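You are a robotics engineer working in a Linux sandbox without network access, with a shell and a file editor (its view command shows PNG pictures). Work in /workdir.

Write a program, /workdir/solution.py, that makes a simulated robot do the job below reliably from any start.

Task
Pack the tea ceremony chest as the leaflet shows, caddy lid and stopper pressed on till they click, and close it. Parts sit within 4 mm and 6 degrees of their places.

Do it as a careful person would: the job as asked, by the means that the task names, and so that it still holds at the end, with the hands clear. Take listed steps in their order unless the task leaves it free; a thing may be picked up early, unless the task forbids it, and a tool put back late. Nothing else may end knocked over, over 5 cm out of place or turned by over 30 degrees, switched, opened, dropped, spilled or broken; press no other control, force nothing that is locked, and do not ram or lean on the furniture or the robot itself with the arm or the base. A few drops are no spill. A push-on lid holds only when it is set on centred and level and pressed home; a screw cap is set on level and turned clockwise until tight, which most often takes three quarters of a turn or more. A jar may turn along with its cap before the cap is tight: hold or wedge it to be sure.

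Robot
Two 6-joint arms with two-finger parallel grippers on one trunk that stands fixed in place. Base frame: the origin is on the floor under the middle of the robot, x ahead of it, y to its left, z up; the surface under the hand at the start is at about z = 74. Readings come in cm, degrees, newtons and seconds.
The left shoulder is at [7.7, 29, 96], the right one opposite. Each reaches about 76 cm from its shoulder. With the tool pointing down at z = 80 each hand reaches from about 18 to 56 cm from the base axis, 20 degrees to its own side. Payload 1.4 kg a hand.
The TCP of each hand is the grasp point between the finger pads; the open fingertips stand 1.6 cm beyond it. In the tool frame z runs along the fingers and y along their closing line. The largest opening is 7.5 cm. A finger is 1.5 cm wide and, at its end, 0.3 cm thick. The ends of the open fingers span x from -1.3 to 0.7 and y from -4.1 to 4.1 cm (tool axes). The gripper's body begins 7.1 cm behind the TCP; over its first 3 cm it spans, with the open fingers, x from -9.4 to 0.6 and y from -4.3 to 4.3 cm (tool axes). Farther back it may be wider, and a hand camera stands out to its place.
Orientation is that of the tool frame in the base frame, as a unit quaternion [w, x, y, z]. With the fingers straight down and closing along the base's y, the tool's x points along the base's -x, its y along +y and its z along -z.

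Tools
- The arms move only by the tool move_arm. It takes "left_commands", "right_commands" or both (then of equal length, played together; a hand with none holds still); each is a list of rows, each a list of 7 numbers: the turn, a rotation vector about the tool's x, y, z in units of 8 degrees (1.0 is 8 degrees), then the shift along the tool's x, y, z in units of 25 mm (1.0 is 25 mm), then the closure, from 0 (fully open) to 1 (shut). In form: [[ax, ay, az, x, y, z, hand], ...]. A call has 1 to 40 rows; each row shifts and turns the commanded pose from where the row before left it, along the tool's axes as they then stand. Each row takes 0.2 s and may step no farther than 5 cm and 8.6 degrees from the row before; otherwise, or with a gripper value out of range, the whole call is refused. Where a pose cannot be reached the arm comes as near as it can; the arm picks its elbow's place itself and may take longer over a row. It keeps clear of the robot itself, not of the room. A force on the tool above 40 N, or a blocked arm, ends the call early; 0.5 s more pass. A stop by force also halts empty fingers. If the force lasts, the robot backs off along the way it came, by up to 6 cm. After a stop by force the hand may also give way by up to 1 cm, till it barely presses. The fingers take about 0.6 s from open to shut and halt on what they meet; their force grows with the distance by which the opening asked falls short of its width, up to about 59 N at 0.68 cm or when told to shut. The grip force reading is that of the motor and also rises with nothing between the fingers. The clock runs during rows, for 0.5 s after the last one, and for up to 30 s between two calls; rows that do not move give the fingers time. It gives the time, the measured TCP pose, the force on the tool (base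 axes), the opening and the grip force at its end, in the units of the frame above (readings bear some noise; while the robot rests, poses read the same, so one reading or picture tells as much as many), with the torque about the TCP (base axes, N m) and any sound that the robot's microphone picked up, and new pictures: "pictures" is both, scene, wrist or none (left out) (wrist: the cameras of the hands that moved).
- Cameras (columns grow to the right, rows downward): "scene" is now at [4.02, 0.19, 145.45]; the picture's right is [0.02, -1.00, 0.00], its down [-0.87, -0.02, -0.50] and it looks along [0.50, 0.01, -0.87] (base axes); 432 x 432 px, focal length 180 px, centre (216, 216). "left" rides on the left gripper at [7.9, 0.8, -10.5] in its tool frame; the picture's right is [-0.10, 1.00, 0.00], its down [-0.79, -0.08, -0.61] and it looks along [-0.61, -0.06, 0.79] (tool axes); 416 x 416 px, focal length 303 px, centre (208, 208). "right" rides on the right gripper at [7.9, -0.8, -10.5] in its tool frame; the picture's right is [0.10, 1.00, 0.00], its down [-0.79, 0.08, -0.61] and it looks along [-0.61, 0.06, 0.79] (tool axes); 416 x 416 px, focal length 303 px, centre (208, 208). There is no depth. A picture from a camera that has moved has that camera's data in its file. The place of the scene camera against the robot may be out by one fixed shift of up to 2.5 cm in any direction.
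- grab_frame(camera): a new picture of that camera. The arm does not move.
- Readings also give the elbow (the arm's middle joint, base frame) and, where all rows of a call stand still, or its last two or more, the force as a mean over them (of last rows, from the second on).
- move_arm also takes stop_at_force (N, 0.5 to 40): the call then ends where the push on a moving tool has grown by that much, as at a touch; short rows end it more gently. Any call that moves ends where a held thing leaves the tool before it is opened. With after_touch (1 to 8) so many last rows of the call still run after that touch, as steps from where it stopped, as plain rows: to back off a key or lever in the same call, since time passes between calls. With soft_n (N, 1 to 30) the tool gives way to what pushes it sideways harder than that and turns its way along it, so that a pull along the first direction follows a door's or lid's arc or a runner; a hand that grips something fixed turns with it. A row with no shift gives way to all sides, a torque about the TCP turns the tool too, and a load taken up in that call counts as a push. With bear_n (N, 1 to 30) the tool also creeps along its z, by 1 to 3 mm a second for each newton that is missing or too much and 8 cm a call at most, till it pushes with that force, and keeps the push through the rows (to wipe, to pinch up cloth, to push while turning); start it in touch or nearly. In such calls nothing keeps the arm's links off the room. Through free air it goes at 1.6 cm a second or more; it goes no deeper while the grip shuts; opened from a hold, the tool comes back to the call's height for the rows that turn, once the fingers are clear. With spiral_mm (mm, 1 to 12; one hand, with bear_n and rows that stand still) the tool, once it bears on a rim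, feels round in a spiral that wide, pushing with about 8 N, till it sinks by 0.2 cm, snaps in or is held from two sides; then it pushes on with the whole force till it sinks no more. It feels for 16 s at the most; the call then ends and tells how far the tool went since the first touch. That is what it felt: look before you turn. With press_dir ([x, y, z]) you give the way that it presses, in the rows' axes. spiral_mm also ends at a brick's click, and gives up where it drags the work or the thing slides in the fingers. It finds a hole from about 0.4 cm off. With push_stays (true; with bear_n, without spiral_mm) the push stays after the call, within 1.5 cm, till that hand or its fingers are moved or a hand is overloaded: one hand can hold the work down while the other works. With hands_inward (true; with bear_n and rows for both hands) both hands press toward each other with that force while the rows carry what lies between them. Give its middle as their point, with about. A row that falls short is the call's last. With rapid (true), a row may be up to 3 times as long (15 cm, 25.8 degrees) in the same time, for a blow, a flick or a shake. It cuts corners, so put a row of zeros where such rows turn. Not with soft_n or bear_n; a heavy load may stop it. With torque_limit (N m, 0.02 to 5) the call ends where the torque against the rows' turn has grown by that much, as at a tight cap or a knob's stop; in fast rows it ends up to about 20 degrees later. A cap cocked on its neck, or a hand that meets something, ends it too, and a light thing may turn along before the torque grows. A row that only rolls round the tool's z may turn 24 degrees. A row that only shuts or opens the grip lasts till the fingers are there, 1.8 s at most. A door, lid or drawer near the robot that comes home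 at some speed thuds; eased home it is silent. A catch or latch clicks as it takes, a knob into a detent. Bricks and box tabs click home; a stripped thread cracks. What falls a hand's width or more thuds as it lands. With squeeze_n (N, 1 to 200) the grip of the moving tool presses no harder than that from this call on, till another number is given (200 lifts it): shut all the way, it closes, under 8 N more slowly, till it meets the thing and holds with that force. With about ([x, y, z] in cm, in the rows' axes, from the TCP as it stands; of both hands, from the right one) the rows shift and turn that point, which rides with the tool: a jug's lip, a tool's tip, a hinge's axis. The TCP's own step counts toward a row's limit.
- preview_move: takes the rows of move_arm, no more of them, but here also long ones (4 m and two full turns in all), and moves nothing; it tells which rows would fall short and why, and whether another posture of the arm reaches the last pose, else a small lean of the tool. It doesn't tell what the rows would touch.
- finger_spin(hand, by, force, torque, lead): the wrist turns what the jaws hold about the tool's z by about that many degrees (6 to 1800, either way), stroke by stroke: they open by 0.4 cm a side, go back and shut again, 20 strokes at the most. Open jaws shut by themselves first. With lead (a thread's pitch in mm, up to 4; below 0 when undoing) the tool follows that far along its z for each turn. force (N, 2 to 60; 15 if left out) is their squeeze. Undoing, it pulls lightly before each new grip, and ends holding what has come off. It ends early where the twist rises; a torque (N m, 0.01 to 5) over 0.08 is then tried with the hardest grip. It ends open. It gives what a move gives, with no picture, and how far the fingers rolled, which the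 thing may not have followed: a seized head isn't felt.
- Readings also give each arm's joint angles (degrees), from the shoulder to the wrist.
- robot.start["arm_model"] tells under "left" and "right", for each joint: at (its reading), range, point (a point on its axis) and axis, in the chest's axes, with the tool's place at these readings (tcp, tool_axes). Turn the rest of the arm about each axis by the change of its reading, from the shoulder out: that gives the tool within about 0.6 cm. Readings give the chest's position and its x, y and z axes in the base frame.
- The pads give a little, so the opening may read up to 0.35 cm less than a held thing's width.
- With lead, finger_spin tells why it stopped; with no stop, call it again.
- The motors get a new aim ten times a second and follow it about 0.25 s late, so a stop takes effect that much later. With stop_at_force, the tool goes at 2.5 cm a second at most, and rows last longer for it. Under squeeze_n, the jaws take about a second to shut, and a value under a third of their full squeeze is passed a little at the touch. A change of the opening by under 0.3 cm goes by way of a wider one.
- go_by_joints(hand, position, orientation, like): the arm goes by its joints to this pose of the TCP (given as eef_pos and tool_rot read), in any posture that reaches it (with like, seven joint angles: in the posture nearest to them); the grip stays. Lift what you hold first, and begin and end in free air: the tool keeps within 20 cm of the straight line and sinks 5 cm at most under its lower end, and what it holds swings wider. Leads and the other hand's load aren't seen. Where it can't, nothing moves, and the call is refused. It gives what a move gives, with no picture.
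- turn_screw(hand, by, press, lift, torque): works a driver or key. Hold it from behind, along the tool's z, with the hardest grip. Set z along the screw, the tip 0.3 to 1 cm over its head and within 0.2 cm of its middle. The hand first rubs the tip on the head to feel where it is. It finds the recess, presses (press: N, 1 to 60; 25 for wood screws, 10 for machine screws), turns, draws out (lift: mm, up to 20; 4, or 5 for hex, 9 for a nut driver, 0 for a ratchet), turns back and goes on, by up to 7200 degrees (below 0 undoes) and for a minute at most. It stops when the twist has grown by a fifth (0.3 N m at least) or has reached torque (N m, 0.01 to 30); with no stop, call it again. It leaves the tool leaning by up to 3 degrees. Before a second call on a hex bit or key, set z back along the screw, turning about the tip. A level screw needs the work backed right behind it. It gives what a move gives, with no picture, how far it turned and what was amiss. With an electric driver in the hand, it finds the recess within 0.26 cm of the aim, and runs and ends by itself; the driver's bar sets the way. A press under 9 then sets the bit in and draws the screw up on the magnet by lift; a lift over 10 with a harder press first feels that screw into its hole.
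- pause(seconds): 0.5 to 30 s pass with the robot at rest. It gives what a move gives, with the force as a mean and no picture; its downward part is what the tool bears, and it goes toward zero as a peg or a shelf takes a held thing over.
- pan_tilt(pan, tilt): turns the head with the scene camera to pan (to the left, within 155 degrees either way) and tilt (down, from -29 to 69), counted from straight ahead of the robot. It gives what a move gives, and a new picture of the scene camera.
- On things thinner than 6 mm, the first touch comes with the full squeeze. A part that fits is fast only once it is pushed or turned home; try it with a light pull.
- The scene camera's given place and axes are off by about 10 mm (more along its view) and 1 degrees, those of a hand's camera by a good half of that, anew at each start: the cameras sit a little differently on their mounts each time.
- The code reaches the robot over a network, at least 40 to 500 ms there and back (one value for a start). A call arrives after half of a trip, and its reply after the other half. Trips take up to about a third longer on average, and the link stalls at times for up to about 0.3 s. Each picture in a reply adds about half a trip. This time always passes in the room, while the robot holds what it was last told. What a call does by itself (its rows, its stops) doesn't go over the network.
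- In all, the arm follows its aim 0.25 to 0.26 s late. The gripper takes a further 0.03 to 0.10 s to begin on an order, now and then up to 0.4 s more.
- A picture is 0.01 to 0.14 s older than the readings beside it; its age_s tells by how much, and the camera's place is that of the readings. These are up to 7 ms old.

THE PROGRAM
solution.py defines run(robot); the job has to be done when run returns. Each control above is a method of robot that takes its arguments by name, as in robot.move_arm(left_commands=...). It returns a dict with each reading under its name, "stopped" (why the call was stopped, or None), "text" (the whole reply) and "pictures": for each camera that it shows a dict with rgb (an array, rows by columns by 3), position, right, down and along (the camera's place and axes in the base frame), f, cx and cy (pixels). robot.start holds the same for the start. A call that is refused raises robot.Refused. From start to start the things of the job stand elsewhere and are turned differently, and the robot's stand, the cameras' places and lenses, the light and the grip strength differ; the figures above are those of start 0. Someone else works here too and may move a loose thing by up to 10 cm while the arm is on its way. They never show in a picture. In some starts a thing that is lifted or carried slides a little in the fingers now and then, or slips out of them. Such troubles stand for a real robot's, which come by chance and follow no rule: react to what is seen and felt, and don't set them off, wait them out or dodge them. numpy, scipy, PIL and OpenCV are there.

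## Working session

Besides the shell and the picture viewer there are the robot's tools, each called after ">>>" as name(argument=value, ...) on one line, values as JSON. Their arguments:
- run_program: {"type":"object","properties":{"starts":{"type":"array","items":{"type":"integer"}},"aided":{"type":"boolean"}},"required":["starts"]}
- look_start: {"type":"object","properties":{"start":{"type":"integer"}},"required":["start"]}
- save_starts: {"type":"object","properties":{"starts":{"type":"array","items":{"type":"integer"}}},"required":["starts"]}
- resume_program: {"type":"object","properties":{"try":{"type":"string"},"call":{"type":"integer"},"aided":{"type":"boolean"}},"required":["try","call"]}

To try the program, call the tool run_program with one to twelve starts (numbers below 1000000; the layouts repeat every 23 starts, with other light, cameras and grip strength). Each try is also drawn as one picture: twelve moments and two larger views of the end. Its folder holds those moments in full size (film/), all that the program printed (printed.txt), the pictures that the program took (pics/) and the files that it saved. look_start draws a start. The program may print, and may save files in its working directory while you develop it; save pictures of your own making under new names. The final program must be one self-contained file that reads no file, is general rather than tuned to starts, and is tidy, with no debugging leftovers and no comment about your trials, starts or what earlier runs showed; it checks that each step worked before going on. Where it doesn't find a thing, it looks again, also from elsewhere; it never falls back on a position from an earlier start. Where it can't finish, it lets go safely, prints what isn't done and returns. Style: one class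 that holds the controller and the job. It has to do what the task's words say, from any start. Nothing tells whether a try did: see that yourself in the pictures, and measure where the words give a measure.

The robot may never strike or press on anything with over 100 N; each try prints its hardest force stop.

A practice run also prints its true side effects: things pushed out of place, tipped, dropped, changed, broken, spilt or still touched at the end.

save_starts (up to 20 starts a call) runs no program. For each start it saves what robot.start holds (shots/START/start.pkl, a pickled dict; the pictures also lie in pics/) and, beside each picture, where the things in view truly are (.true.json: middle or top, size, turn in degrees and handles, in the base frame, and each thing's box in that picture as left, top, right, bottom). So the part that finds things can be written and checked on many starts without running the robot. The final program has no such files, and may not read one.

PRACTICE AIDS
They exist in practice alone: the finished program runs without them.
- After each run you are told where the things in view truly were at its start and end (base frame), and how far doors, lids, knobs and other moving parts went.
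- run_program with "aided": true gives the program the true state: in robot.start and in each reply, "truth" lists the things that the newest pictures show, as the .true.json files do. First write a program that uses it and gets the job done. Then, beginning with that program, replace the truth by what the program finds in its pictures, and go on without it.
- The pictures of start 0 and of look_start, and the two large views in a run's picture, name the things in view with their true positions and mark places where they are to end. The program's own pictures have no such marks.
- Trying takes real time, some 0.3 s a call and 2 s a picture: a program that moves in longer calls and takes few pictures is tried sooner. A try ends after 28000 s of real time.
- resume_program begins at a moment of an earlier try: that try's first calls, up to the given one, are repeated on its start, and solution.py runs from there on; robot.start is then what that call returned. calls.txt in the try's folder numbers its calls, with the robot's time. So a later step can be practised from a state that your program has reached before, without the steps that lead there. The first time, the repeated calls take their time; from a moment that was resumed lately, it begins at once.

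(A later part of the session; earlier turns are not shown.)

```bash
cd /workdir && cat src/a_geom.py src/b_parts.py
```

```text
"""Pack the tea ceremony chest as its leaflet shows.

Lengths are in cm and angles in radians; a pose is a 4 x 4 matrix.  A part's own frame has its
origin in the middle of its underside, z up, and y along its long side.
"""
from contextlib import suppress
from copy import deepcopy
from functools import lru_cache
from types import SimpleNamespace as Record

import cv2
import numpy as np
from scipy.spatial.distance import cdist

DEG = np.pi / 180
UP = np.array([0.0, 0.0, 1.0])
TABLE = 74.0


# ---------------------------------------------------------------------------------- poses

def pose(at=(0, 0, 0), turn=(0, 0, 0)):
    """The pose with this origin and this rotation vector."""
    T = np.eye(4)
    T[:3, :3] = cv2.Rodrigues(np.array(turn, float))[0]
    T[:3, 3] = at
    return T


def yawed(angle, at=(0, 0, 0)):
    return pose(at, (0, 0, angle))


def nudge(twist):
    """The pose that belongs to six numbers: a shift and a rotation vector."""
    return pose(twist[:3], twist[3:])


def twist_of(T):
    return np.r_[T[:3, 3], cv2.Rodrigues(T[:3, :3].copy())[0].ravel()]


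def inverse(T):
    return np.linalg.inv(T)


def shifted(T, by):
    return pose(by) @ T


def placed(T, at):
    return shifted(T, at - T[:3, 3])


def apply(T, points):
    """Points carried by a pose, or by each pose of a stack."""
    return points @ np.swapaxes(T[..., :3, :3], -1, -2) + (T[..., None, :3, 3] if T.ndim > 2 else T[:3, 3])


def adjoint(T):
    """The matrix that takes a small twist from the frame T to the frame that T is given in."""
    R = T[:3, :3]
    return np.block([[R, np.cross(T[:3, 3], R.T).T], [np.zeros((3, 3)), R]])


def norm(v):
    return np.linalg.norm(v, axis=-1)


def unit(v):
    return v / np.maximum(norm(v), 1e-9)[..., None]


def wrap(angle):
    return (angle + np.pi) % (2 * np.pi) - np.pi


@lru_cache(None)
def directions(count):
    """Unit vectors spread evenly over the sphere."""
    z, angle = np.linspace(1, -1, count), np.arange(count) * 2.399963
    return np.c_[np.sqrt(1 - z * z) * np.cos(angle), np.sqrt(1 - z * z) * np.sin(angle), z]


def yaw_of(T):
    return np.arctan2(-T[..., 0, 1], T[..., 1, 1])


def tilt_of(T):
    return np.arccos(np.clip(T[..., 2, 2], -1, 1))


def swung(T, old, new):
    """T turned about its own origin by the least turn that takes the direction old to new."""
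    axis = np.cross(old, new)
    return placed(pose(turn=unit(axis) * np.arctan2(norm(axis), np.dot(old, new))) @ T, T[:3, 3])


# ----------------------------------------------------------------------------------- arms

SIDE = {"left": 1, "right": -1}
OTHER = {"left": "right", "right": "left"}
JOINT_LOW = np.array([-148, -88, 25, -88, 2, -118]) * DEG
JOINT_HIGH = np.array([173, 118, 175, 88, 178, 118]) * DEG
WRIST = np.array([-4.4, 0.0, -16.63])
LINK_MASS = np.array([0.0, 1.4, 1.0, 0.45, 0.4, 0.75])

# Cuts through a finger in tool axes: z, back x, front x, inner y and outer y (from the pad).
FINGER = np.array([
    [1.58, 0.05, 0.54, 0.00, 0.12],
    [1.35, -0.42, 0.71, 0.00, 0.24],
    [0.20, -1.54, 0.71, 0.00, 0.45],
    [-1.0, -2.52, 0.72, 0.04, 0.65],
    [-1.7, -3.19, 0.73, 0.09, 0.84],
    [-2.3, -3.70, 0.73, 0.12, 1.11],
    [-3.5, -4.71, 0.74, 0.18, 1.60],
    [-4.8, -6.02, 0.75, 0.26, 2.13],
    [-5.7, -7.30, 0.75, 0.30, 2.50],
    [-7.1, -9.40, 0.75, 0.35, 2.60]])

RAIL = np.array([[x, y, z] for x in (-9.4, 0.75) for y in (-4.6, 4.6) for z in (-7.0, -10.0)])

# Balls (x, y, z, radius) that cover the rest of a hand: its rail, its motor and its camera.
HAND_BALLS = np.array(
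    [[x, y, -8.4, 1.6] for x in (-8.0, -5.6, -3.2, -0.8) for y in (-3, -1, 1, 3)]
    + [[-9.1, y, z, 0.5] for y in np.linspace(-4, 4, 7) for z in (-7.4, -9.8)]
    + [[x, y, -7.4, 0.5] for x in np.linspace(-7.8, 0.3, 7) for y in (-4, 4)]
    + [[-4.4, 0, z, 3.4] for z in (-11.5, -14.0, -16.6)]
    + [[x, 0, -10.5, 1.0] for x in (1.5, 3.0, 4.5, 6.0)] + [[7.9, 0, -10.5, 1.7]])


def shoulder(hand):
    return np.array([6.0, 30.0 * SIDE[hand], 96.0])


def aim(at, heading, pitch, roll=0.0):
    """A tool pose: fingers down, leaned by pitch towards the heading, the camera trailing."""
    return yawed(heading, at) @ pose(turn=(roll, 0, 0)) @ pose(turn=(0, np.pi - pitch, 0))


def forward(hand, q):
    """Tool pose, points on the joint axes, and each joint's twist in the base frame."""
    s = SIDE[hand]
    points = shoulder(hand) + [[0, 0, 0], [2, 0, 0], [2, 0, 26.4], [-4, 0, 50.9], [-4, 0, 58.3], [-4, 0, 58.3]]
    axes = np.array([[0, 0, -s], [0, 1, 0], [0, 1, 0], [0, 1, 0], [-s, 0, 0], [0, 1, 0]], float)
    tool = pose(points[5], (s * np.pi / 2, 0, 0)) @ pose(-WRIST)
    T = np.eye(4)
    for j in range(6):
        step = pose(points[j], axes[j] * q[j])
        step[:3, 3] -= step[:3, :3] @ points[j]
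        points[j], axes[j] = apply(T, points[j]), T[:3, :3] @ axes[j]
        T = T @ step
    return T @ tool, points, np.hstack([np.cross(points, axes), axes]).T


def joints_for(hand, T):
    """Joint angles for a tool pose or a stack of them; NaN where the arm is too short."""
    s = SIDE[hand]
    R = T[..., :3, :3]
    wrist = T[..., :3, 3] + R @ WRIST - shoulder(hand)
    bearing = np.arctan2(wrist[..., 1], wrist[..., 0])
    cos, sin = np.cos(bearing)[..., None], np.sin(bearing)[..., None]
    out, across = cos * R[..., 0, :] + sin * R[..., 1, :], cos * R[..., 1, :] - sin * R[..., 0, :]
    slope = np.arctan2(out[..., 2], R[..., 2, 2])
    level = np.cos(slope)[..., None] * out - np.sin(slope)[..., None] * R[..., 2, :]
    u, v = norm(wrist[..., :2]) - 2 - 7.4 * np.sin(slope), wrist[..., 2] - 7.4 * np.cos(slope)
    upper, fore = 26.4, np.hypot(6, 24.5)
    with np.errstate(invalid="ignore"):
        bend = np.arccos((u * u + v * v - upper ** 2 - fore ** 2) / (2 * upper * fore))
    lift = np.arctan2(u, v) - np.arctan2(fore * np.sin(bend), upper + fore * np.cos(bend))
    elbow = bend + np.arctan2(6, 24.5)
    return np.stack([-s * bearing, lift, elbow, wrap(slope - lift - elbow),
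                     np.arccos(np.clip(-s * across[..., 2], -1, 1)),
                     np.arctan2(s * level[..., 1], level[..., 0])], -1)


def joint_room(q):
    """How far the joints are from their nearest limit; a nearly straight elbow has little left to give."""
    return np.nan_to_num(np.minimum((q - JOINT_LOW) * [1, 1, 0.5, 1, 1, 1], JOINT_HIGH - q).min(-1), nan=-1.0)


def strains(hand, q, play):
    """What sets each link off its motor's reading: a constant, gear play, and its load's size and side."""
    tool, points, twists = forward(hand, q)
    middles = np.vstack([points[0], (points[1:5] + points[2:]) / 2, apply(tool, np.array([-3.5, 0, -10]))])
    rise = twists[2] + np.outer(middles[:, 1], twists[3]) - np.outer(middles[:, 0], twists[4])
    load = 0.0981 * LINK_MASS @ np.tril(rise)
    side = np.tanh(load / 0.1)
    return np.array([np.ones(6), play * (1 - abs(side)), load, side])


def finger_cuts(opening, side):
    """The corners of one finger, cut by cut."""
    z, back, front, inner, outer = FINGER.T
    corners = [(back, inner), (back, outer), (front, outer), (front, inner)][::side]
    return np.stack([np.c_[x, side * (opening / 2 + y), z] for x, y in corners], 1)


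def hand_balls(opening):
    """Balls that cover a whole hand.  Those along the fingers have no radius; the pads end squarer than they look."""
    z = np.array([1.58, 1.0, 0.4, -0.3, -1.0, -1.7, -2.4, -3.1, -3.8, -4.5, -5.2, -6.1, -7.1])
    back, front, inner, outer = (np.interp(-z, -FINGER[:, 0], column) for column in FINGER.T[1:])
    back[0], front[0], back[-3:] = -0.68, 0.64, -9.4
    return np.vstack([np.c_[back + t * (front - back), side * (opening / 2 + y), z, 0 * z]
                      for side in (1, -1) for t in (0, 0.5, 1) for y in (inner, outer)] + [HAND_BALLS])


def wrist_motors(hand, tools, q):
    """The middles of the two motors behind the hand, for a stack of tool poses and their joint angles."""
    bearing, slope = -SIDE[hand] * q[:, :1], q[:, 1:4].sum(1, keepdims=True)
    out = np.c_[np.cos(bearing), np.sin(bearing), 0 * bearing]
    return apply(tools, WRIST[None]) - np.stack([6.9 * (np.cos(slope) * out - np.sin(slope) * UP),
                                                 7.4 * (np.sin(slope) * out + np.cos(slope) * UP)], 1)


def arm_balls(hand, q, balls):
    """Balls in the base frame that cover an arm's links, and some more that ride on its tool."""
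    tool, points, twists = forward(hand, q)
    fore = points[3] - points[2]
    knee = points[2] + 0.172 * fore - 0.203 * np.cross(twists[3:, 2], fore)
    motor = points[4] + 6.9 * SIDE[hand] * twists[3:, 4]
    links = [(points[1], points[2], 9, 4.5), (points[2], knee, 2, 6.5), (knee, points[3], 9, 3.3),
             (points[3], points[3], 1, 4.6), (points[3], points[4], 3, 3.2), (points[3], motor, 4, 3.6), (points[4], motor, 3, 3.3)]
    return np.vstack([np.c_[np.linspace(a, b, count), np.full(count, radius)] for a, b, count, radius in links]
                     + [np.c_[apply(tool, balls[:, :3]), balls[:, 3]]])


# --------------------------------------------------------------------------------- shapes

CELL = 0.025
RIM = 3.0


def loft_edges(rings):
    """Short pieces of the edges of a body that is given as rings of corners.

    A row holds: the middle, the piece as a vector, the normals of both faces, a rank in 0..1
    for thinning out, and how much colour counts.
    """
    turned = np.roll(rings, -1, 1)
    normals = unit(np.cross(turned[1:] - rings[:-1], rings[1:] - turned[:-1]))
    around = np.concatenate([rings[1:-1], turned[1:-1], normals[:-1], normals[1:]], -1)
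    along = np.concatenate([rings[:-1], rings[1:], np.roll(normals, 1, 1), normals], -1)
    lines = np.vstack([around.reshape(-1, 12), along.reshape(-1, 12)])
    lines = lines[norm(lines[:, 6:9] - lines[:, 9:]) > 0.01]
    count = np.ceil(norm(lines[:, 3:6] - lines[:, :3]) / 0.15).astype(int)
    index = np.arange(count.sum()) - np.repeat(np.cumsum(count) - count, count)
    lines, count = np.repeat(lines, count, 0), np.repeat(count, count)
    piece = (lines[:, 3:6] - lines[:, :3]) / count[:, None]
    return np.c_[lines[:, :3] + (index[:, None] + 0.5) * piece, piece, lines[:, 6:],
                 np.arange(len(lines)) * 0.618034 % 1, 0 * count]


def solid(profile, at=(0, 0), stretch=None, gap=-99.0, looks=None):
    """A profile of (radius, height) points swept round a circle.

    With stretch it goes round a rectangle whose half length is the radius plus stretch; gap
    leaves out the middle of that length.  Looks is another profile to take the visible edges from.
    """
    profile, at = np.array(profile, float), np.r_[at, 0.0]
    sides = 48 if stretch is None else 4
    angle = (np.arange(sides) + 0.5) * 2 * np.pi / sides
    r, z = (np.array(looks or profile) / (1 if stretch is None else np.sqrt(0.5), 1)).T[..., None]
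    edges = loft_edges(at + np.stack([r * np.cos(angle), r * np.sin(angle)
                                      + (stretch or 0) * np.sign(np.sin(angle)), z.clip(0.07) + 0 * angle], -1))
    radius, top = profile.max(0)
    inside = np.zeros((int((top + 2 * RIM) / CELL), int((radius + RIM) / CELL)), np.uint8)
    cv2.fillPoly(inside, [np.round((profile + [0, RIM]) / CELL).astype(np.int32)], 1)
    field = CELL * (cv2.distanceTransform(1 - inside, cv2.DIST_L2, 5)
                    - np.maximum(cv2.distanceTransform(inside, cv2.DIST_L2, 5) - 1, 0))
    half = np.array([radius, radius + (stretch or 0), 0])
    return Record(at=at, stretch=stretch, gap=gap, field=field, edges=edges[abs(edges[:, 1]) > gap],
                  low=at - half + UP * profile[:, 1].min(), high=at + half + UP * top)


def solid_distance(body, points):
    """Signed distance from a solid, good up to RIM."""
    x, y = abs(points[..., 0] - body.at[0]), abs(points[..., 1] - body.at[1])
    r = np.hypot(x, y) if body.stretch is None else np.maximum(x, y - body.stretch)
    row = np.clip((points[..., 2] + RIM) / CELL + 0.5, 0, body.field.shape[0] - 1).astype(int)
    column = np.minimum(r / CELL + 0.5, body.field.shape[1] - 1).astype(int)
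    return np.maximum(body.field[row, column], body.gap - y)


def distance(name, T, points):
    """Signed distance of points from a part that has the pose T."""
    shape, local = PARTS[name], apply(inverse(T), points)
    result = norm((abs(local - shape.middle) - shape.high + shape.middle).clip(0))
    near = result < RIM
    result[near] = np.min([solid_distance(body, local[near]) for body in shape.solids], 0)
    return result


def clearance(points, parts):
    """How far points are from the table and from all of some parts."""
    return np.min([points[..., 2] - TABLE] + [distance(name, T, points) for name, T in parts.items()], 0)


def ground(board, points):
    """The height of the table or the board under some points."""
    return TABLE + (abs(apply(inverse(board), points)[..., :2]) < PARTS["board"].high[:2]).all(-1)


def hides(name, T, points, eye):
    """Which of the points a part hides from the eye."""
    start, result = apply(inverse(T), points), np.zeros(len(points), bool)
    ray = apply(inverse(T), eye) - start + 1e-9
    steps = 0.5 - 0.5 * np.cos(np.linspace(0.1, np.pi - 0.1, 30))
    for body in PARTS[name].solids:
        a, b = (body.low - start) / ray, (body.high - start) / ray
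        enter, leave = np.minimum(a, b).max(1).clip(0), np.maximum(a, b).min(1).clip(max=1)
        k = np.flatnonzero((leave > enter + 1e-4) & ~result)
        if len(k):
            t = enter[k, None] + (leave - enter)[k, None] * steps
            result[k] = solid_distance(body, start[k, None] + t[..., None] * ray[k, None]).min(1) < -0.03
    return result


def ring(inner, outer, low, high, **where):
    return solid([(inner, low), (outer, low), (outer, high - 0.01), (outer - 0.01, high), (inner + 0.01, high),
                  (inner, high - 0.01), (inner, low), (outer, low)], **where)


def block(half, low, high, **where):
    return solid([(0, low), (half, low), (half, high), (0, high)], **where)


def patch(colours, middle, size, normal):
    """A piece of a part's surface that has telling colours."""
    return Record(colours=colours.split(), points=middle + directions(12) * size, normal=np.array(normal))


def ends(under, over, height):
    return [patch(under, (0, 0, 0), (0.9, 0.9, 0), -UP), patch(over, (0, 0, height), (0.9, 0.9, 0), UP)]


def part(colours, *solids, strict=0.25, patches=()):
    """Solids joined into a part; strict tells how much the edges of the first one need its colours."""
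    solids[0].edges[:, 13] = strict
    low, high = np.min([s.low for s in solids], 0), np.max([s.high for s in solids], 0)
    points = solids[0].edges[:, :3]
    return Record(colours=colours.split(), patches=patches, solids=solids, edges=np.vstack([s.edges for s in solids]),
                  points=points[solids[0].edges[:, 12] < 240 / len(points)], round=solids[0].stretch is None,
                  low=low, high=high, middle=(low + high) / 2, radius=norm(high - low) / 2)


PARTS = {
    "board": part("green", block(17, 0, 1, stretch=20, looks=[(0, 0.99), (17, 1), (0, 1.01)]),
                  ring(1.0, 1.38, 1, 1.78, at=(-11.6, -17.05)), ring(0.62, 1.0, 1, 1.48, at=(-4.5, -32.6)), strict=0.95),
    "chest": part("wood", solid([(0, 0), (7.5, 0), (7.5, 8.6), (7.0, 8.6), (7.0, 0.62), (0, 0.62)], stretch=3.6),
                  ring(2.34, 2.74, 0.7, 1.22, at=(0, 5.2)), ring(2.09, 2.49, 0.7, 1.22, at=(3.3, -6.6)),
                  ring(1.99, 2.39, 0.7, 1.22, at=(-3.3, -7.0)), ring(1.39, 1.79, 0.7, 1.22, at=(-4.0, -1.8))),
    "tier": part("wood", solid([(0, 0), (6.85, 0), (6.85, 0.6), (7.5, 0.6), (7.5, 3.2), (6.9, 3.2), (6.9, 0.62),
                                (0, 0.62)], stretch=3.6), block(0.3, 0.7, 2.48, stretch=5.7),
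                 *(ring(1.05, 1.35, 0.7, 1.12, at=(x, 0), stretch=7.6, gap=6) for x in (-3.6, 3.6))),
    "lid": part("wood", solid([(0, 0), (6.8, 0), (6.8, 0.6), (7.5, 0.6), (7.5, 1.2), (0, 1.2)], stretch=3.6),
                block(0.74, 1.2, 2.6, stretch=3.7)),
    "bowl": part("celadon", solid([(0, 0), (2.25, 0), (2.25, 0.7), (3.55, 1.35), (4.47, 2.6), (4.72, 4.0), (4.8, 5.4),
                                   (4.74, 5.54), (4.6, 5.6), (4.46, 5.54), (4.4, 5.4), (4.3, 4.0), (4.0, 2.8),
                                   (3.3, 1.8), (2.9, 1.6), (0, 1.6)])),
    "pad": part("purple", block(2.1, 0, 0.88)),
    "jar": part("blue", solid([(0, 0), (1.9, 0), (1.88, 2.7), (1.54, 3.5), (1.0, 4.0), (1.0, 5.0), (0.67, 5.0),
                               (0.67, 0.3), (0, 0.3)])),
    "caddy": part("red tea", solid([(0, 0), (1.64, 0), (2.08, 0.7), (2.28, 2.0), (2.3, 2.71), (1.95, 2.72),
                                    (1.63, 3.05), (1.63, 3.1), (0, 3.1)]), patches=ends("red", "tea", 3.1)),
    "cap": part("red", solid([(0, 0.6), (2.0, 0.6), (2.0, 0), (2.33, 0), (2.34, 0.8), (2.04, 1.58), (0.9, 1.88),
                              (0, 2.0)]), patches=ends("red", "red", 2.0)),
    "fan": part("orange", block(0.9, 0, 1.6, stretch=7.6), patches=[
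        patch("wood straw" if x and y > 0 else "orange", (0.9 * x, y, 0.8 + 0.8 * z), (0, 1.6, 0), (x, 0, z))
        for y in (-5.5, 5.5) for x, z in ((1, 0), (-1, 0), (0, 1), (0, -1))]),
    "holder": part("pink", solid([(0, 0), (1.31, 0), (1.3, 3.96), (0.99, 3.96), (0.99, 0.6), (0.8, 0.4), (0, 0.4)])),
    "case": part("brown", solid([(0, 0), (0.66, 0), (0.86, 0.22), (0.86, 1.44), (0.66, 1.66), (0, 1.66)], stretch=7.57),
                 block(0.66, 1.5, 1.69, stretch=0.87, looks=[(0, 1.68), (0.66, 1.69), (0, 1.7)])),
    "tube": part("black grey", solid([(0, 0), (1.99, 0), (1.99, 5.0), (1.69, 5.0), (1.69, 0.6), (1.5, 0.4), (0, 0.4)]),
                 patches=ends("grey", "black", 5.0)),
    "whisk": part("straw", solid([(0, 0), (1.0, 0), (1.35, 0.35), (1.5, 0.95), (1.35, 1.9), (0.9, 3.5), (0.89, 6.8),
                                  (0, 6.8)]), strict=0.15),
    "stopper": part("straw", solid([(0, 0), (0.55, 0), (0.55, 0.68), (0.88, 0.68), (0.89, 2.2), (0, 2.2)])),
    "linen": part("white", block(0.86, 0, 6.0), strict=0.12),
}

# The wooden boxes, each with the height of its upper rim.
RIMS = {"chest": 8.6, "tier": 3.2, "lid": 1.2}

# Parts that are the same either way up.
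REVERSIBLE = ("pad", "linen")

# Marks on top that tell which way round a part lies: their y, and their shade in millimetre cells
# as seen from the robot.  They are the fan's rivet and the writing on the case.
MARKS = {
    "fan": (7.5, ["########", "###++###", "##.  .##", "#+    +#", "#+    +#", "##.  .##", "###++###", "########"]),
    "case": (0.0, ["   .++..++.  .+ .+    ", "  .+######+..+#++#++. ", "    +####.  +####++++ ",
                   "    .####+   +###. .+ ", "  .+######+..###++.++ ", "  .+######+.+##+..+++ ",
                   "   .++###+. +#+   .++ ", "   .++++++. .++   .++ ", "   ..++. ..  .+  .++. "]),
}
```

```bash
cd /workdir && cat src/d_plans.py src/e_class.py src/h_plan.py
```

```text
# ---------------------------------------------------------------------------------- grips

# The middle of the rounded end of a finger, and its very tip, in tool axes.
PAD = np.array([0.05, 0.0, 0.85])
TIP = np.array([0.25, 0.0, 1.58])

# Where the pads may take each part: distance from its middle, height, width there, and a price.
# A box that is taken by its wall is only slid along.
SPOTS = {
    "chest": [(7.25, 7.0, 0.5, 0)],
    "tier": [(0, 1.7, 0.6, 0), (7.2, 2.1, 0.6, 0)],
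    "lid": [(0, 2.33, 1.5, 0)],
    "fan": [(0, 1.12, 1.8, 0), (0, 1.5, 1.8, 2)],
    "case": [(0, 1.12, 1.8, 0), (0, 1.5, 1.8, 2)],
    "bowl": [(4.55, 4.7, 0.45, 0)],
    "pad": [(0, 1.05, 4.2, 0)],
    "caddy": [(0, 2.3, 4.6, 0), (0, 1.8, 4.5, 0.6)],
    "cap": [(0, 1.07, 4.6, 0)],
    "stopper": [(0, 1.75, 1.78, 0), (0, 1.05, 1.78, 0.6)],
    "jar": [(0, 4.75, 2.0, 0.2), (0, 2.0, 3.76, 0), (0, 1.1, 3.76, 0.3)],
    "tube": [(0, 4.4, 3.96, 0.4), (0, 3.7, 3.96, 0), (0, 2.5, 3.96, 0), (0, 1.1, 3.96, 0.4)],
    "holder": [(0, 3.3, 2.6, 0.2), (0, 2.4, 2.6, 0), (0, 1.1, 2.6, 0.4)],
    "whisk": [(0, 5.75, 1.8, 0), (0, 4.4, 1.8, 0), (0, 1.1, 3.0, 1.0)],
    "linen": [(0, 4.8, 1.72, 0), (0, 3.0, 1.72, 0)],
}

# How much wider than a part the fingers must be able to open.
SLACK = 0.7


@lru_cache(None)
def symmetries(name):
    """The turns that leave a part as it was."""
    count = 36 if PARTS[name].round else 2 if name in ("tier", "lid") else 1
    turns = [yawed(2 * np.pi * k / count) for k in range(count)]
    return np.array(turns + [turned_over(name, T, (np.pi, 0, 0)) for T in turns if name in REVERSIBLE])


@lru_cache(None)
def grips(name, sliding):
    """All ways to hold a part, to carry it or to slide it: tool poses in the part's frame, with their widths and prices."""
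    shape, ways = PARTS[name], []
    for out, height, width, price in (spot for spot in SPOTS[name] if (spot[0] > 7) == sliding):
        balls, spot = hand_balls(width + SLACK), (0, out, height) if shape.round else (-out, 0, height)
        for roll in (0, 90, -90) if name in MARKS else (0,):
            for heading in (0, 180) if name == "bowl" else (0,) if shape.round else (-90, 90):
                for pitch in range(-60, 150 if shape.round else 50, 5):
                    short = yawed(heading * DEG)[:3, 0] * 0.35 * np.sin(pitch * DEG) ** 3
                    tool = (turned_over(name, np.eye(4), (0, roll * DEG, 0))
                            @ aim(spot - short, heading * DEG, pitch * DEG) @ pose(-PAD))
                    if (distance(name, np.eye(4), apply(tool, balls[:, :3])) > balls[:, 3] + 0.05).all():
                        ways.append((tool, width, price + np.interp(pitch, (-20, 0, 15, 25, 85), (2, 0.8, 0, 0, 1))))
    tools, widths, prices = map(np.array, zip(*ways))
    return Record(tools=tools, widths=widths, prices=prices)


def body_gaps(tools, balls):
    """How far balls that ride on the tool are from the robot's stand and from the posts under its shoulders."""
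    x, y, z = np.moveaxis(apply(tools, balls[:, :3]), -1, 0)
    post = np.sqrt((x - 6) ** 2 + (abs(y) - 30) ** 2 + (z - 96.5).clip(0) ** 2) - 8.5
    return np.minimum(np.max([x - 18, abs(y) - 45, z - 86.5], 0), post) - balls[:, 3]


def gaps(tools, balls, parts):
    """How far balls that ride on the tool are from the table, from some parts and from the robot's body."""
    return np.minimum(clearance(apply(tools, balls[:, :3]), parts) - balls[:, 3], body_gaps(tools, balls) - 0.6)


def kept_off(hand, q):
    """Joint angles like q, but with the hand moved out till it is clear of the robot's body."""
    tools = np.array([pose((far, 0, far / 3)) for far in np.arange(0, 18, 0.5)]) @ forward(hand, q)[0]
    steps = (body_gaps(tools, OPEN_HAND).min(1) > 0.6).argmax()
    return q + (joints_for(hand, tools[steps]) - joints_for(hand, tools[0]) if steps else 0)


def way_out(tool):
    """The steepest way up along which the fingers pass what lies between them."""
    return unit(UP - tool[2, 1] * tool[:3, 1])


def rise_for(name, T, parts):
    """How far a part must go straight up from a pose to be clear of all that is close round it."""
    points = apply(T, PARTS[name].points)
    tops = [apply(where, PARTS[other].points)[:, 2].max() for other, where in parts.items()
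            if distance(other, where, points).min() < 2.5]
    return max([4.5] + [top + 1.5 - points[:, 2].min() for top in tops])


def depth_under(name, T, parts):
    """How far a part can go straight down from a pose till it meets something."""
    depths = np.arange(0, 50, 0.25)
    points = apply(T, PARTS[name].points) - depths[:, None, None] * UP
    return depths[(clearance(points, parts).min(1) < 0.05).argmax()]


def free_map(parts, reserved):
    """For each cell of the map, its signed distance from all parts and from some kept areas."""
    free = np.ones(MAP_SHAPE, np.uint8)
    areas = [apply(T, body.edges[:, :3]) for name, T in parts.items() for body in PARTS[name].solids[name == "board":]]
    for area in areas + reserved:
        cv2.fillConvexPoly(free, cv2.convexHull(map_pixels(area).round().astype(np.int32)), 0)
    return MAP_CELL * (cv2.distanceTransform(free, cv2.DIST_L2, 5) - cv2.distanceTransform(1 - free, cv2.DIST_L2, 5))


def map_pixels(points):
    return ((points[..., :2] - MAP_CORNER) / MAP_CELL)[..., ::-1]


def free_spots(name, turn, parts, reserved, near, count):
    """Points, well apart, on bare level ground where a part that is turned like this has room."""
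    board, shape = parts["board"], PARTS[name]
    spots = apply(board, np.mgrid[-15:14:2, -55:56:1, 0:1].reshape(3, -1).T)
    outline = np.vstack([size * (shape.points[::2] - shape.middle) for size in (0.3, 0.65, 1)]) @ turn[:3, :3].T
    points = spots[:, None] + outline
    off_board = (abs(apply(inverse(board), points)[..., :2]) - PARTS["board"].high[:2]).max(-1)
    apart = sample(free_map(parts, reserved), map_pixels(points)).min(1)
    room = np.minimum(apart, 1 + np.maximum(off_board.min(1), -off_board.max(1)))
    spots[:, 2] = ground(board, spots)
    worth, chosen = np.minimum(room, 4.5) + 0.2 * np.minimum(apart, 12) - 0.06 * norm(spots[:, :2] - near), []
    for spot in spots[[k for k in np.argsort(-worth) if room[k] > 1.5]]:
        if len(chosen) < count and all(norm(spot - other) > 8 for other in chosen):
            chosen.append(spot)
    return chosen


def stages(name, T, parts, reserved):
    """Ways to set a part down for a new grip, the plain ones first: where it is let go and where it comes to rest."""
    shape, yaws = PARTS[name], [yawed(yaw_of(parts["board"]) + 45 * DEG * k) for k in range(8)]
    turns = [(turn, turn) for turn in yaws[:1 if shape.round else 4 if name in RIMS else 8]]
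    if tilt_of(T) > 60 * DEG:
        lying = T if tilt_of(T) < 120 * DEG else pose(turn=(0, np.pi / 2, 0))
        turns += [(turn @ lying, turn @ lying) for turn in yaws] if shape.round else [
            (turn @ pose(turn=(0, (rest + lean) * DEG, 0)), turn @ pose(turn=(0, rest * DEG, 0)))
            for turn in yaws[::2] for rest, lean in ((0, 32), (0, -32), (90, 32))]

    def standing(turn, spot):
        middle = about_middle(name, spot, turn)
        return shifted(middle, UP * (spot[2] - apply(middle, shape.points)[:, 2].min() + 0.05))

    own = np.copysign(28, T[1, 3])
    return [(standing(let_go, spot + 0.45 * UP * (let_go[2, 2] != rest[2, 2])), standing(rest, spot))
            for let_go, rest in turns for side, count in ((own, 4), (-own, 1))
            for spot in free_spots(name, rest, parts, reserved, (40, side), count + 4 * (shape.round and rest[2, 2] > 0.9))]


def misfit(name, T, goal):
    """How far a part's middle is from where another pose has it, and by what angle it is off."""
    middle = PARTS[name].middle
    if PARTS[name].round:
        angle = tilt_of(inverse(goal) @ T)
        angle = min(angle, np.pi - angle) if name in REVERSIBLE else angle
    else:
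        angle = min(norm(twist_of(inverse(goal @ turn) @ T)[3:]) for turn in symmetries(name))
    return norm(apply(T, middle) - apply(goal, middle)), angle


def raised(hand, q, height):
    """Joint angles like q, but lifted at the shoulder till the tool is about that high."""
    for _ in range(25):
        if forward(hand, q)[0][2, 3] < height:
            q = np.clip(q + np.array([0, -2, 0, 2, 0, 0]) * DEG, JOINT_LOW + 2 * DEG, JOINT_HIGH - 2 * DEG)
    return q


def rounded(hand, corners):
    """A joint path through some corners, which it cuts a little."""
    path = np.vstack([np.linspace(a, b, 12) for a, b in zip(corners, corners[1:])])
    for _ in range(8):
        path[1:-1] = (path[:-2] + path[1:-1] + path[2:]) / 3
    path[1:-1] = [kept_off(hand, q) for q in path[1:-1]]
    return path


# The leaflet's steps: what each part goes into, where, and how far it slides in at the end.
PLACES = {
    "tube": ("chest", (3.3, -6.6, 0.62), 0.6),
    "bowl": ("chest", (0, 5.2, 0.62), 0.6),
    "holder": ("chest", (-4.0, -1.8, 0.62), 0.6),
    "jar": ("chest", (-3.3, -7.0, 0.62), 0.6),
    "stopper": ("jar", (0, 0, 4.32), 0.68),
    "pad": ("bowl", (0, 0, 1.6), 0),
    "whisk": ("tube", (0, 0, 0.4), 4.6),
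    "caddy": ("bowl", (0, 0, 2.48), 0),
    "linen": ("holder", (0, 0, 0.4), 3.6),
    "cap": ("caddy", (0, 0, 2.7), 0.5),
    "tier": ("chest", (0, 0, 8.0), 0.6),
    "fan": ("tier", (-3.6, 0, 0.62), 0.5),
    "case": ("tier", (3.6, 0, 0.62), 0.5),
    "lid": ("tier", (0, 0, 2.6), 0.6),
}
CLICKING = ("stopper", "cap")

# Offsets at which a part is tried on its seat.
DITHER = np.array([[0, 0, 0]] * 2 + [size * yawed(2.4 * k)[:3, 0] for k, size in enumerate(np.linspace(0.1, 0.2, 8))])

# Where the hands reach the open boxes well: within some distance of a point.
WORK_SPOTS = {"chest": ((39.0, -2.0), 0.0), "tier": ((6.0, 30.0), 45.0)}


# How little is known at first about each kind of strain, joint by joint, and how much is left over.
STRAIN_DOUBT = np.array([[0.6, 0.7, 0.7, 2.0, 1.7, 2.4], [0.1, 0, 0, 0.15, 0.12, 0.12],
                         [0, 0.05, 0.08, 0.5, 0.5, 0.5], [0, 0, 0, 0.15, 0.15, 0.15]]) * DEG
STRAIN_USUAL = np.outer([0, -0.13, -0.02, -0.13, 0], np.ones(6)) * DEG
DRIFT = 0.12 * DEG


class Packer:
    """Drives both arms, keeps track of the parts and does the job."""

    def __init__(self, robot):
        self.robot, self.troubles = robot, (RuntimeError, ValueError, robot.Refused)
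        self.state = read_state(robot.start, None)
        self.covariance = np.zeros((0, 0))
        self.arms = {hand: Record(command=self.state.q[hand], leads=np.zeros((6, 2)), opening=WIDE,
                                  doubt=BAND_DOUBT, lost=True, sliding=False, errors=STRAIN_USUAL.copy(),
                                  slot=self.new_slot(np.r_[STRAIN_DOUBT.ravel(), np.full(6, DRIFT)]))
                     for hand in SIDE}
        self.nodes, self.gains, self.reserved, self.done = {}, {}, [], []
        self.box, self.clicks, self.tours, self.landings = "chest", 0, 0, dict.fromkeys(PLACES, 0)
        self.missing, self.last_found, self.chest_left_at, self.mishaps = set(), None, np.zeros(2), []
        for hand in SIDE:
            self.put(hand + " base", pose(shoulder(hand), (0, -0.7 * DEG, 0)) @ pose(-shoulder(hand)))
            self.loosen(hand + " base", (1.2, 0.5, 0.4), (0.3 * DEG, 0.5 * DEG, 0), pose(shoulder(hand)))
            mount = inverse(forward(hand, self.state.q[hand])[0]) @ camera_pose(robot.start["pictures"][hand])
            self.put(hand + " camera", self.at(hand) @ mount, hand)
            self.loosen(hand + " camera", (0.35, 0.35, 0.7), 0.35 * DEG)

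    # -------------------------------------------------------------------------- planning

    def prices(self, hand, tools, opening, rise, parts, margin=0.05):
        """How awkward each of a stack of tool poses is: infinite if it, or the way up from it, cannot be had."""
        to_base = inverse(self.at(hand + " base"))
        q = np.array([joints_for(hand, to_base @ shifted(tools, height * UP)) for height in (0, rise)])
        room = joint_room(q - self.arms[hand].errors[0]).min(0)
        able = (room > 4 * DEG) & (tools[..., 2, 2] < -0.3)
        result = np.full(room.shape, np.inf)
        if able.any():
            tools, q, balls = tools[able], q[0][able], hand_balls(min(opening, WIDE))
            near = {name: T for name, T in parts.items() if distance(name, T, tools[:, :3, 3]).min() < 20}
            spare = gaps(tools, balls, near) - 0.05 * (-balls[:, 2]).clip(0)
            spare = np.array([spare[:, balls[:, 2] > 0.5].min(1), spare[:, balls[:, 2] < 0.5].min(1),
                              clearance(wrist_motors(hand, tools, q), near).min(1) - 4.8])
            result[able] = (np.where(spare.min(0) > margin, 2.5 * ((1 - spare).clip(0) ** 2).sum(0), np.inf)
                            + 1.5 * (1 - room[able] / (25 * DEG)).clip(0) ** 2 + 2 * abs(tools[:, 2, 1])
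                            + 0.15 * abs(q - self.state.q[hand]).max(-1) + 0.2 * abs(q[:, 5])
                            + sum(3 * np.exp(-(((tools - bad) / (0.5, 0.5, 0.5, 4)) ** 2).sum((1, 2))) for bad in self.mishaps))
        return result

    def options(self, name, T, ways):
        """The price of holding a part at a pose: by hand, by grip, and by the part's symmetries."""
        parts = self.parts(name)
        tools, rise = T @ symmetries(name) @ ways.tools[:, None], rise_for(name, T, parts)
        result = np.empty((2, *tools.shape[:2]))
        for k, hand in enumerate(SIDE):
            for width in set(ways.widths):
                result[k, ways.widths == width] = self.prices(hand, tools[ways.widths == width], width + SLACK, rise, parts)
        return result + ways.prices[:, None] / 2

    def plan(self, name, goals, sliding=False):
        """The first move on the cheapest way to bring a part to one of some poses, or None.

        Gives the hand, the tool's pose in the part's frame, the width there, and where to set the part down.
        """
        ways, targets, stops = grips(name, sliding), list(zip(goals, goals)), None
        sunk = np.clip(-clearance(apply(self.at(name), PARTS[name].points), self.parts(name)).min() + 0.07, 0, 0.4)
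        here = self.options(name, shifted(self.at(name), sunk * UP), ways)
        onward = [self.options(name, goal, ways).min(-1) for goal in goals]
        for _ in range(0 if sliding else 2):
            if (here.min(-1) + onward).min() < max(9, here.min() + np.min(onward) + 3):
                break
            stops = stops or [((let_go, rest), *[self.options(name, T, ways).min(-1) for T in (let_go, rest)[:1 + (name in MARKS)]])
                              for let_go, rest in stages(name, self.at(name), self.parts(name), self.reserved)]
            least = np.min(onward, 0)
            onward += [stop[1] + (stop[-1] + least).min() + 2 for stop in stops]
            targets += [stop[0] for stop in stops]
        total = here.min(-1) + onward
        target, side, way = np.unravel_index(total.argmin(), total.shape)
        if np.isfinite(total.min()):
            return Record(hand=list(SIDE)[side], tool=symmetries(name)[here[side, way].argmin()] @ ways.tools[way],
                          width=ways.widths[way], number=target, target=targets[target][0], rest=targets[target][1], last=target < len(goals),
                          sliding=sliding)

    def watch(self, hand, points, name, distances=(19, 23, 28, 34), eyes=(), others=()):
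        """Bring a hand's camera to where it best sees some points of a part, from another side than some eyes.

        The other arm may be about to pass through some joint angles; the first of them is the one to watch.
        """
        middle, parts = points.mean(0), self.parts(name)
        bearing, mount = to_polar(hand, pose(middle))[0], self.nodes[hand + " camera"].local
        tools = np.array([aim(middle, bearing + heading * DEG, pitch * DEG) @ pose(-apply(mount, far * np.array([aside, -0.28, 1])))
                          for heading in range(-100, 101, 20) for pitch in range(-30, 51, 10)
                          for far in distances for aside in (-0.3, 0, 0.3)])
        prices = 0.3 * self.prices(hand, tools, WIDE, 0, {})
        able = np.isfinite(prices) & (tools[:, 0, 3] > 23) & (tools[:, 2, 3] > (TABLE + 11 if others else self.safe_height() + 3.5))
        tools, places = tools[able], apply(tools[able], mount[:3, 3][None])
        sight, reach = unit(points - places), norm(points - places)
        other = self.body(OTHER[hand], *others[:1], fingers=True)
        offsets = other[:, :3] - places
        along = sight @ np.swapaxes(offsets, 1, 2)
        depth = along.clip(0, reach[..., None])
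        blocked = (norm(offsets)[:, None] ** 2 + depth * (depth - 2 * along) < other[:, 3].clip(0.6) ** 2).any(-1)
        x, y, z = np.moveaxis(apply(inverse(tools @ mount), points), -1, 0)
        blocked |= (abs(x) > np.where(y < -0.1 * z, 0.64, 0.25) * z) | (abs(y + 0.16 * z) > 0.48 * z)
        alike = np.max([unit(middle - places[:, 0]) @ unit(middle - eye) for eye in (middle, *eyes)], 0).clip(0.5)
        prices = prices[able] + 3 * blocked.mean(1) + 0.04 * reach.mean(1) + 0.2 * reach.std(1) * bool(others) + 1.5 * alike
        best, least = None, np.inf
        for k in np.argsort(prices):
            if prices[k] > least - 0.1:
                break
            price = prices[k] + 3 * (hidden(points, places[k, 0], parts) & ~blocked[k]).mean()
            q = self.motor_joints(hand, tools[k])
            if (price < least and gaps(tools[k], OPEN_HAND, self.parts()).min() > 2.5
                    and self.arm_gap(hand, [q], others) > ARM_GAP + 0.5
                    and (not self.held(OTHER[hand]) or self.arm_gap(hand, self.route(hand, q)[2:]) > ARM_GAP - 0.5)):
                best, least = tools[k], price
        if best is not None:
            self.arms[hand].opening = WIDE
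            self.travel(hand, best)
        return best is not None
```

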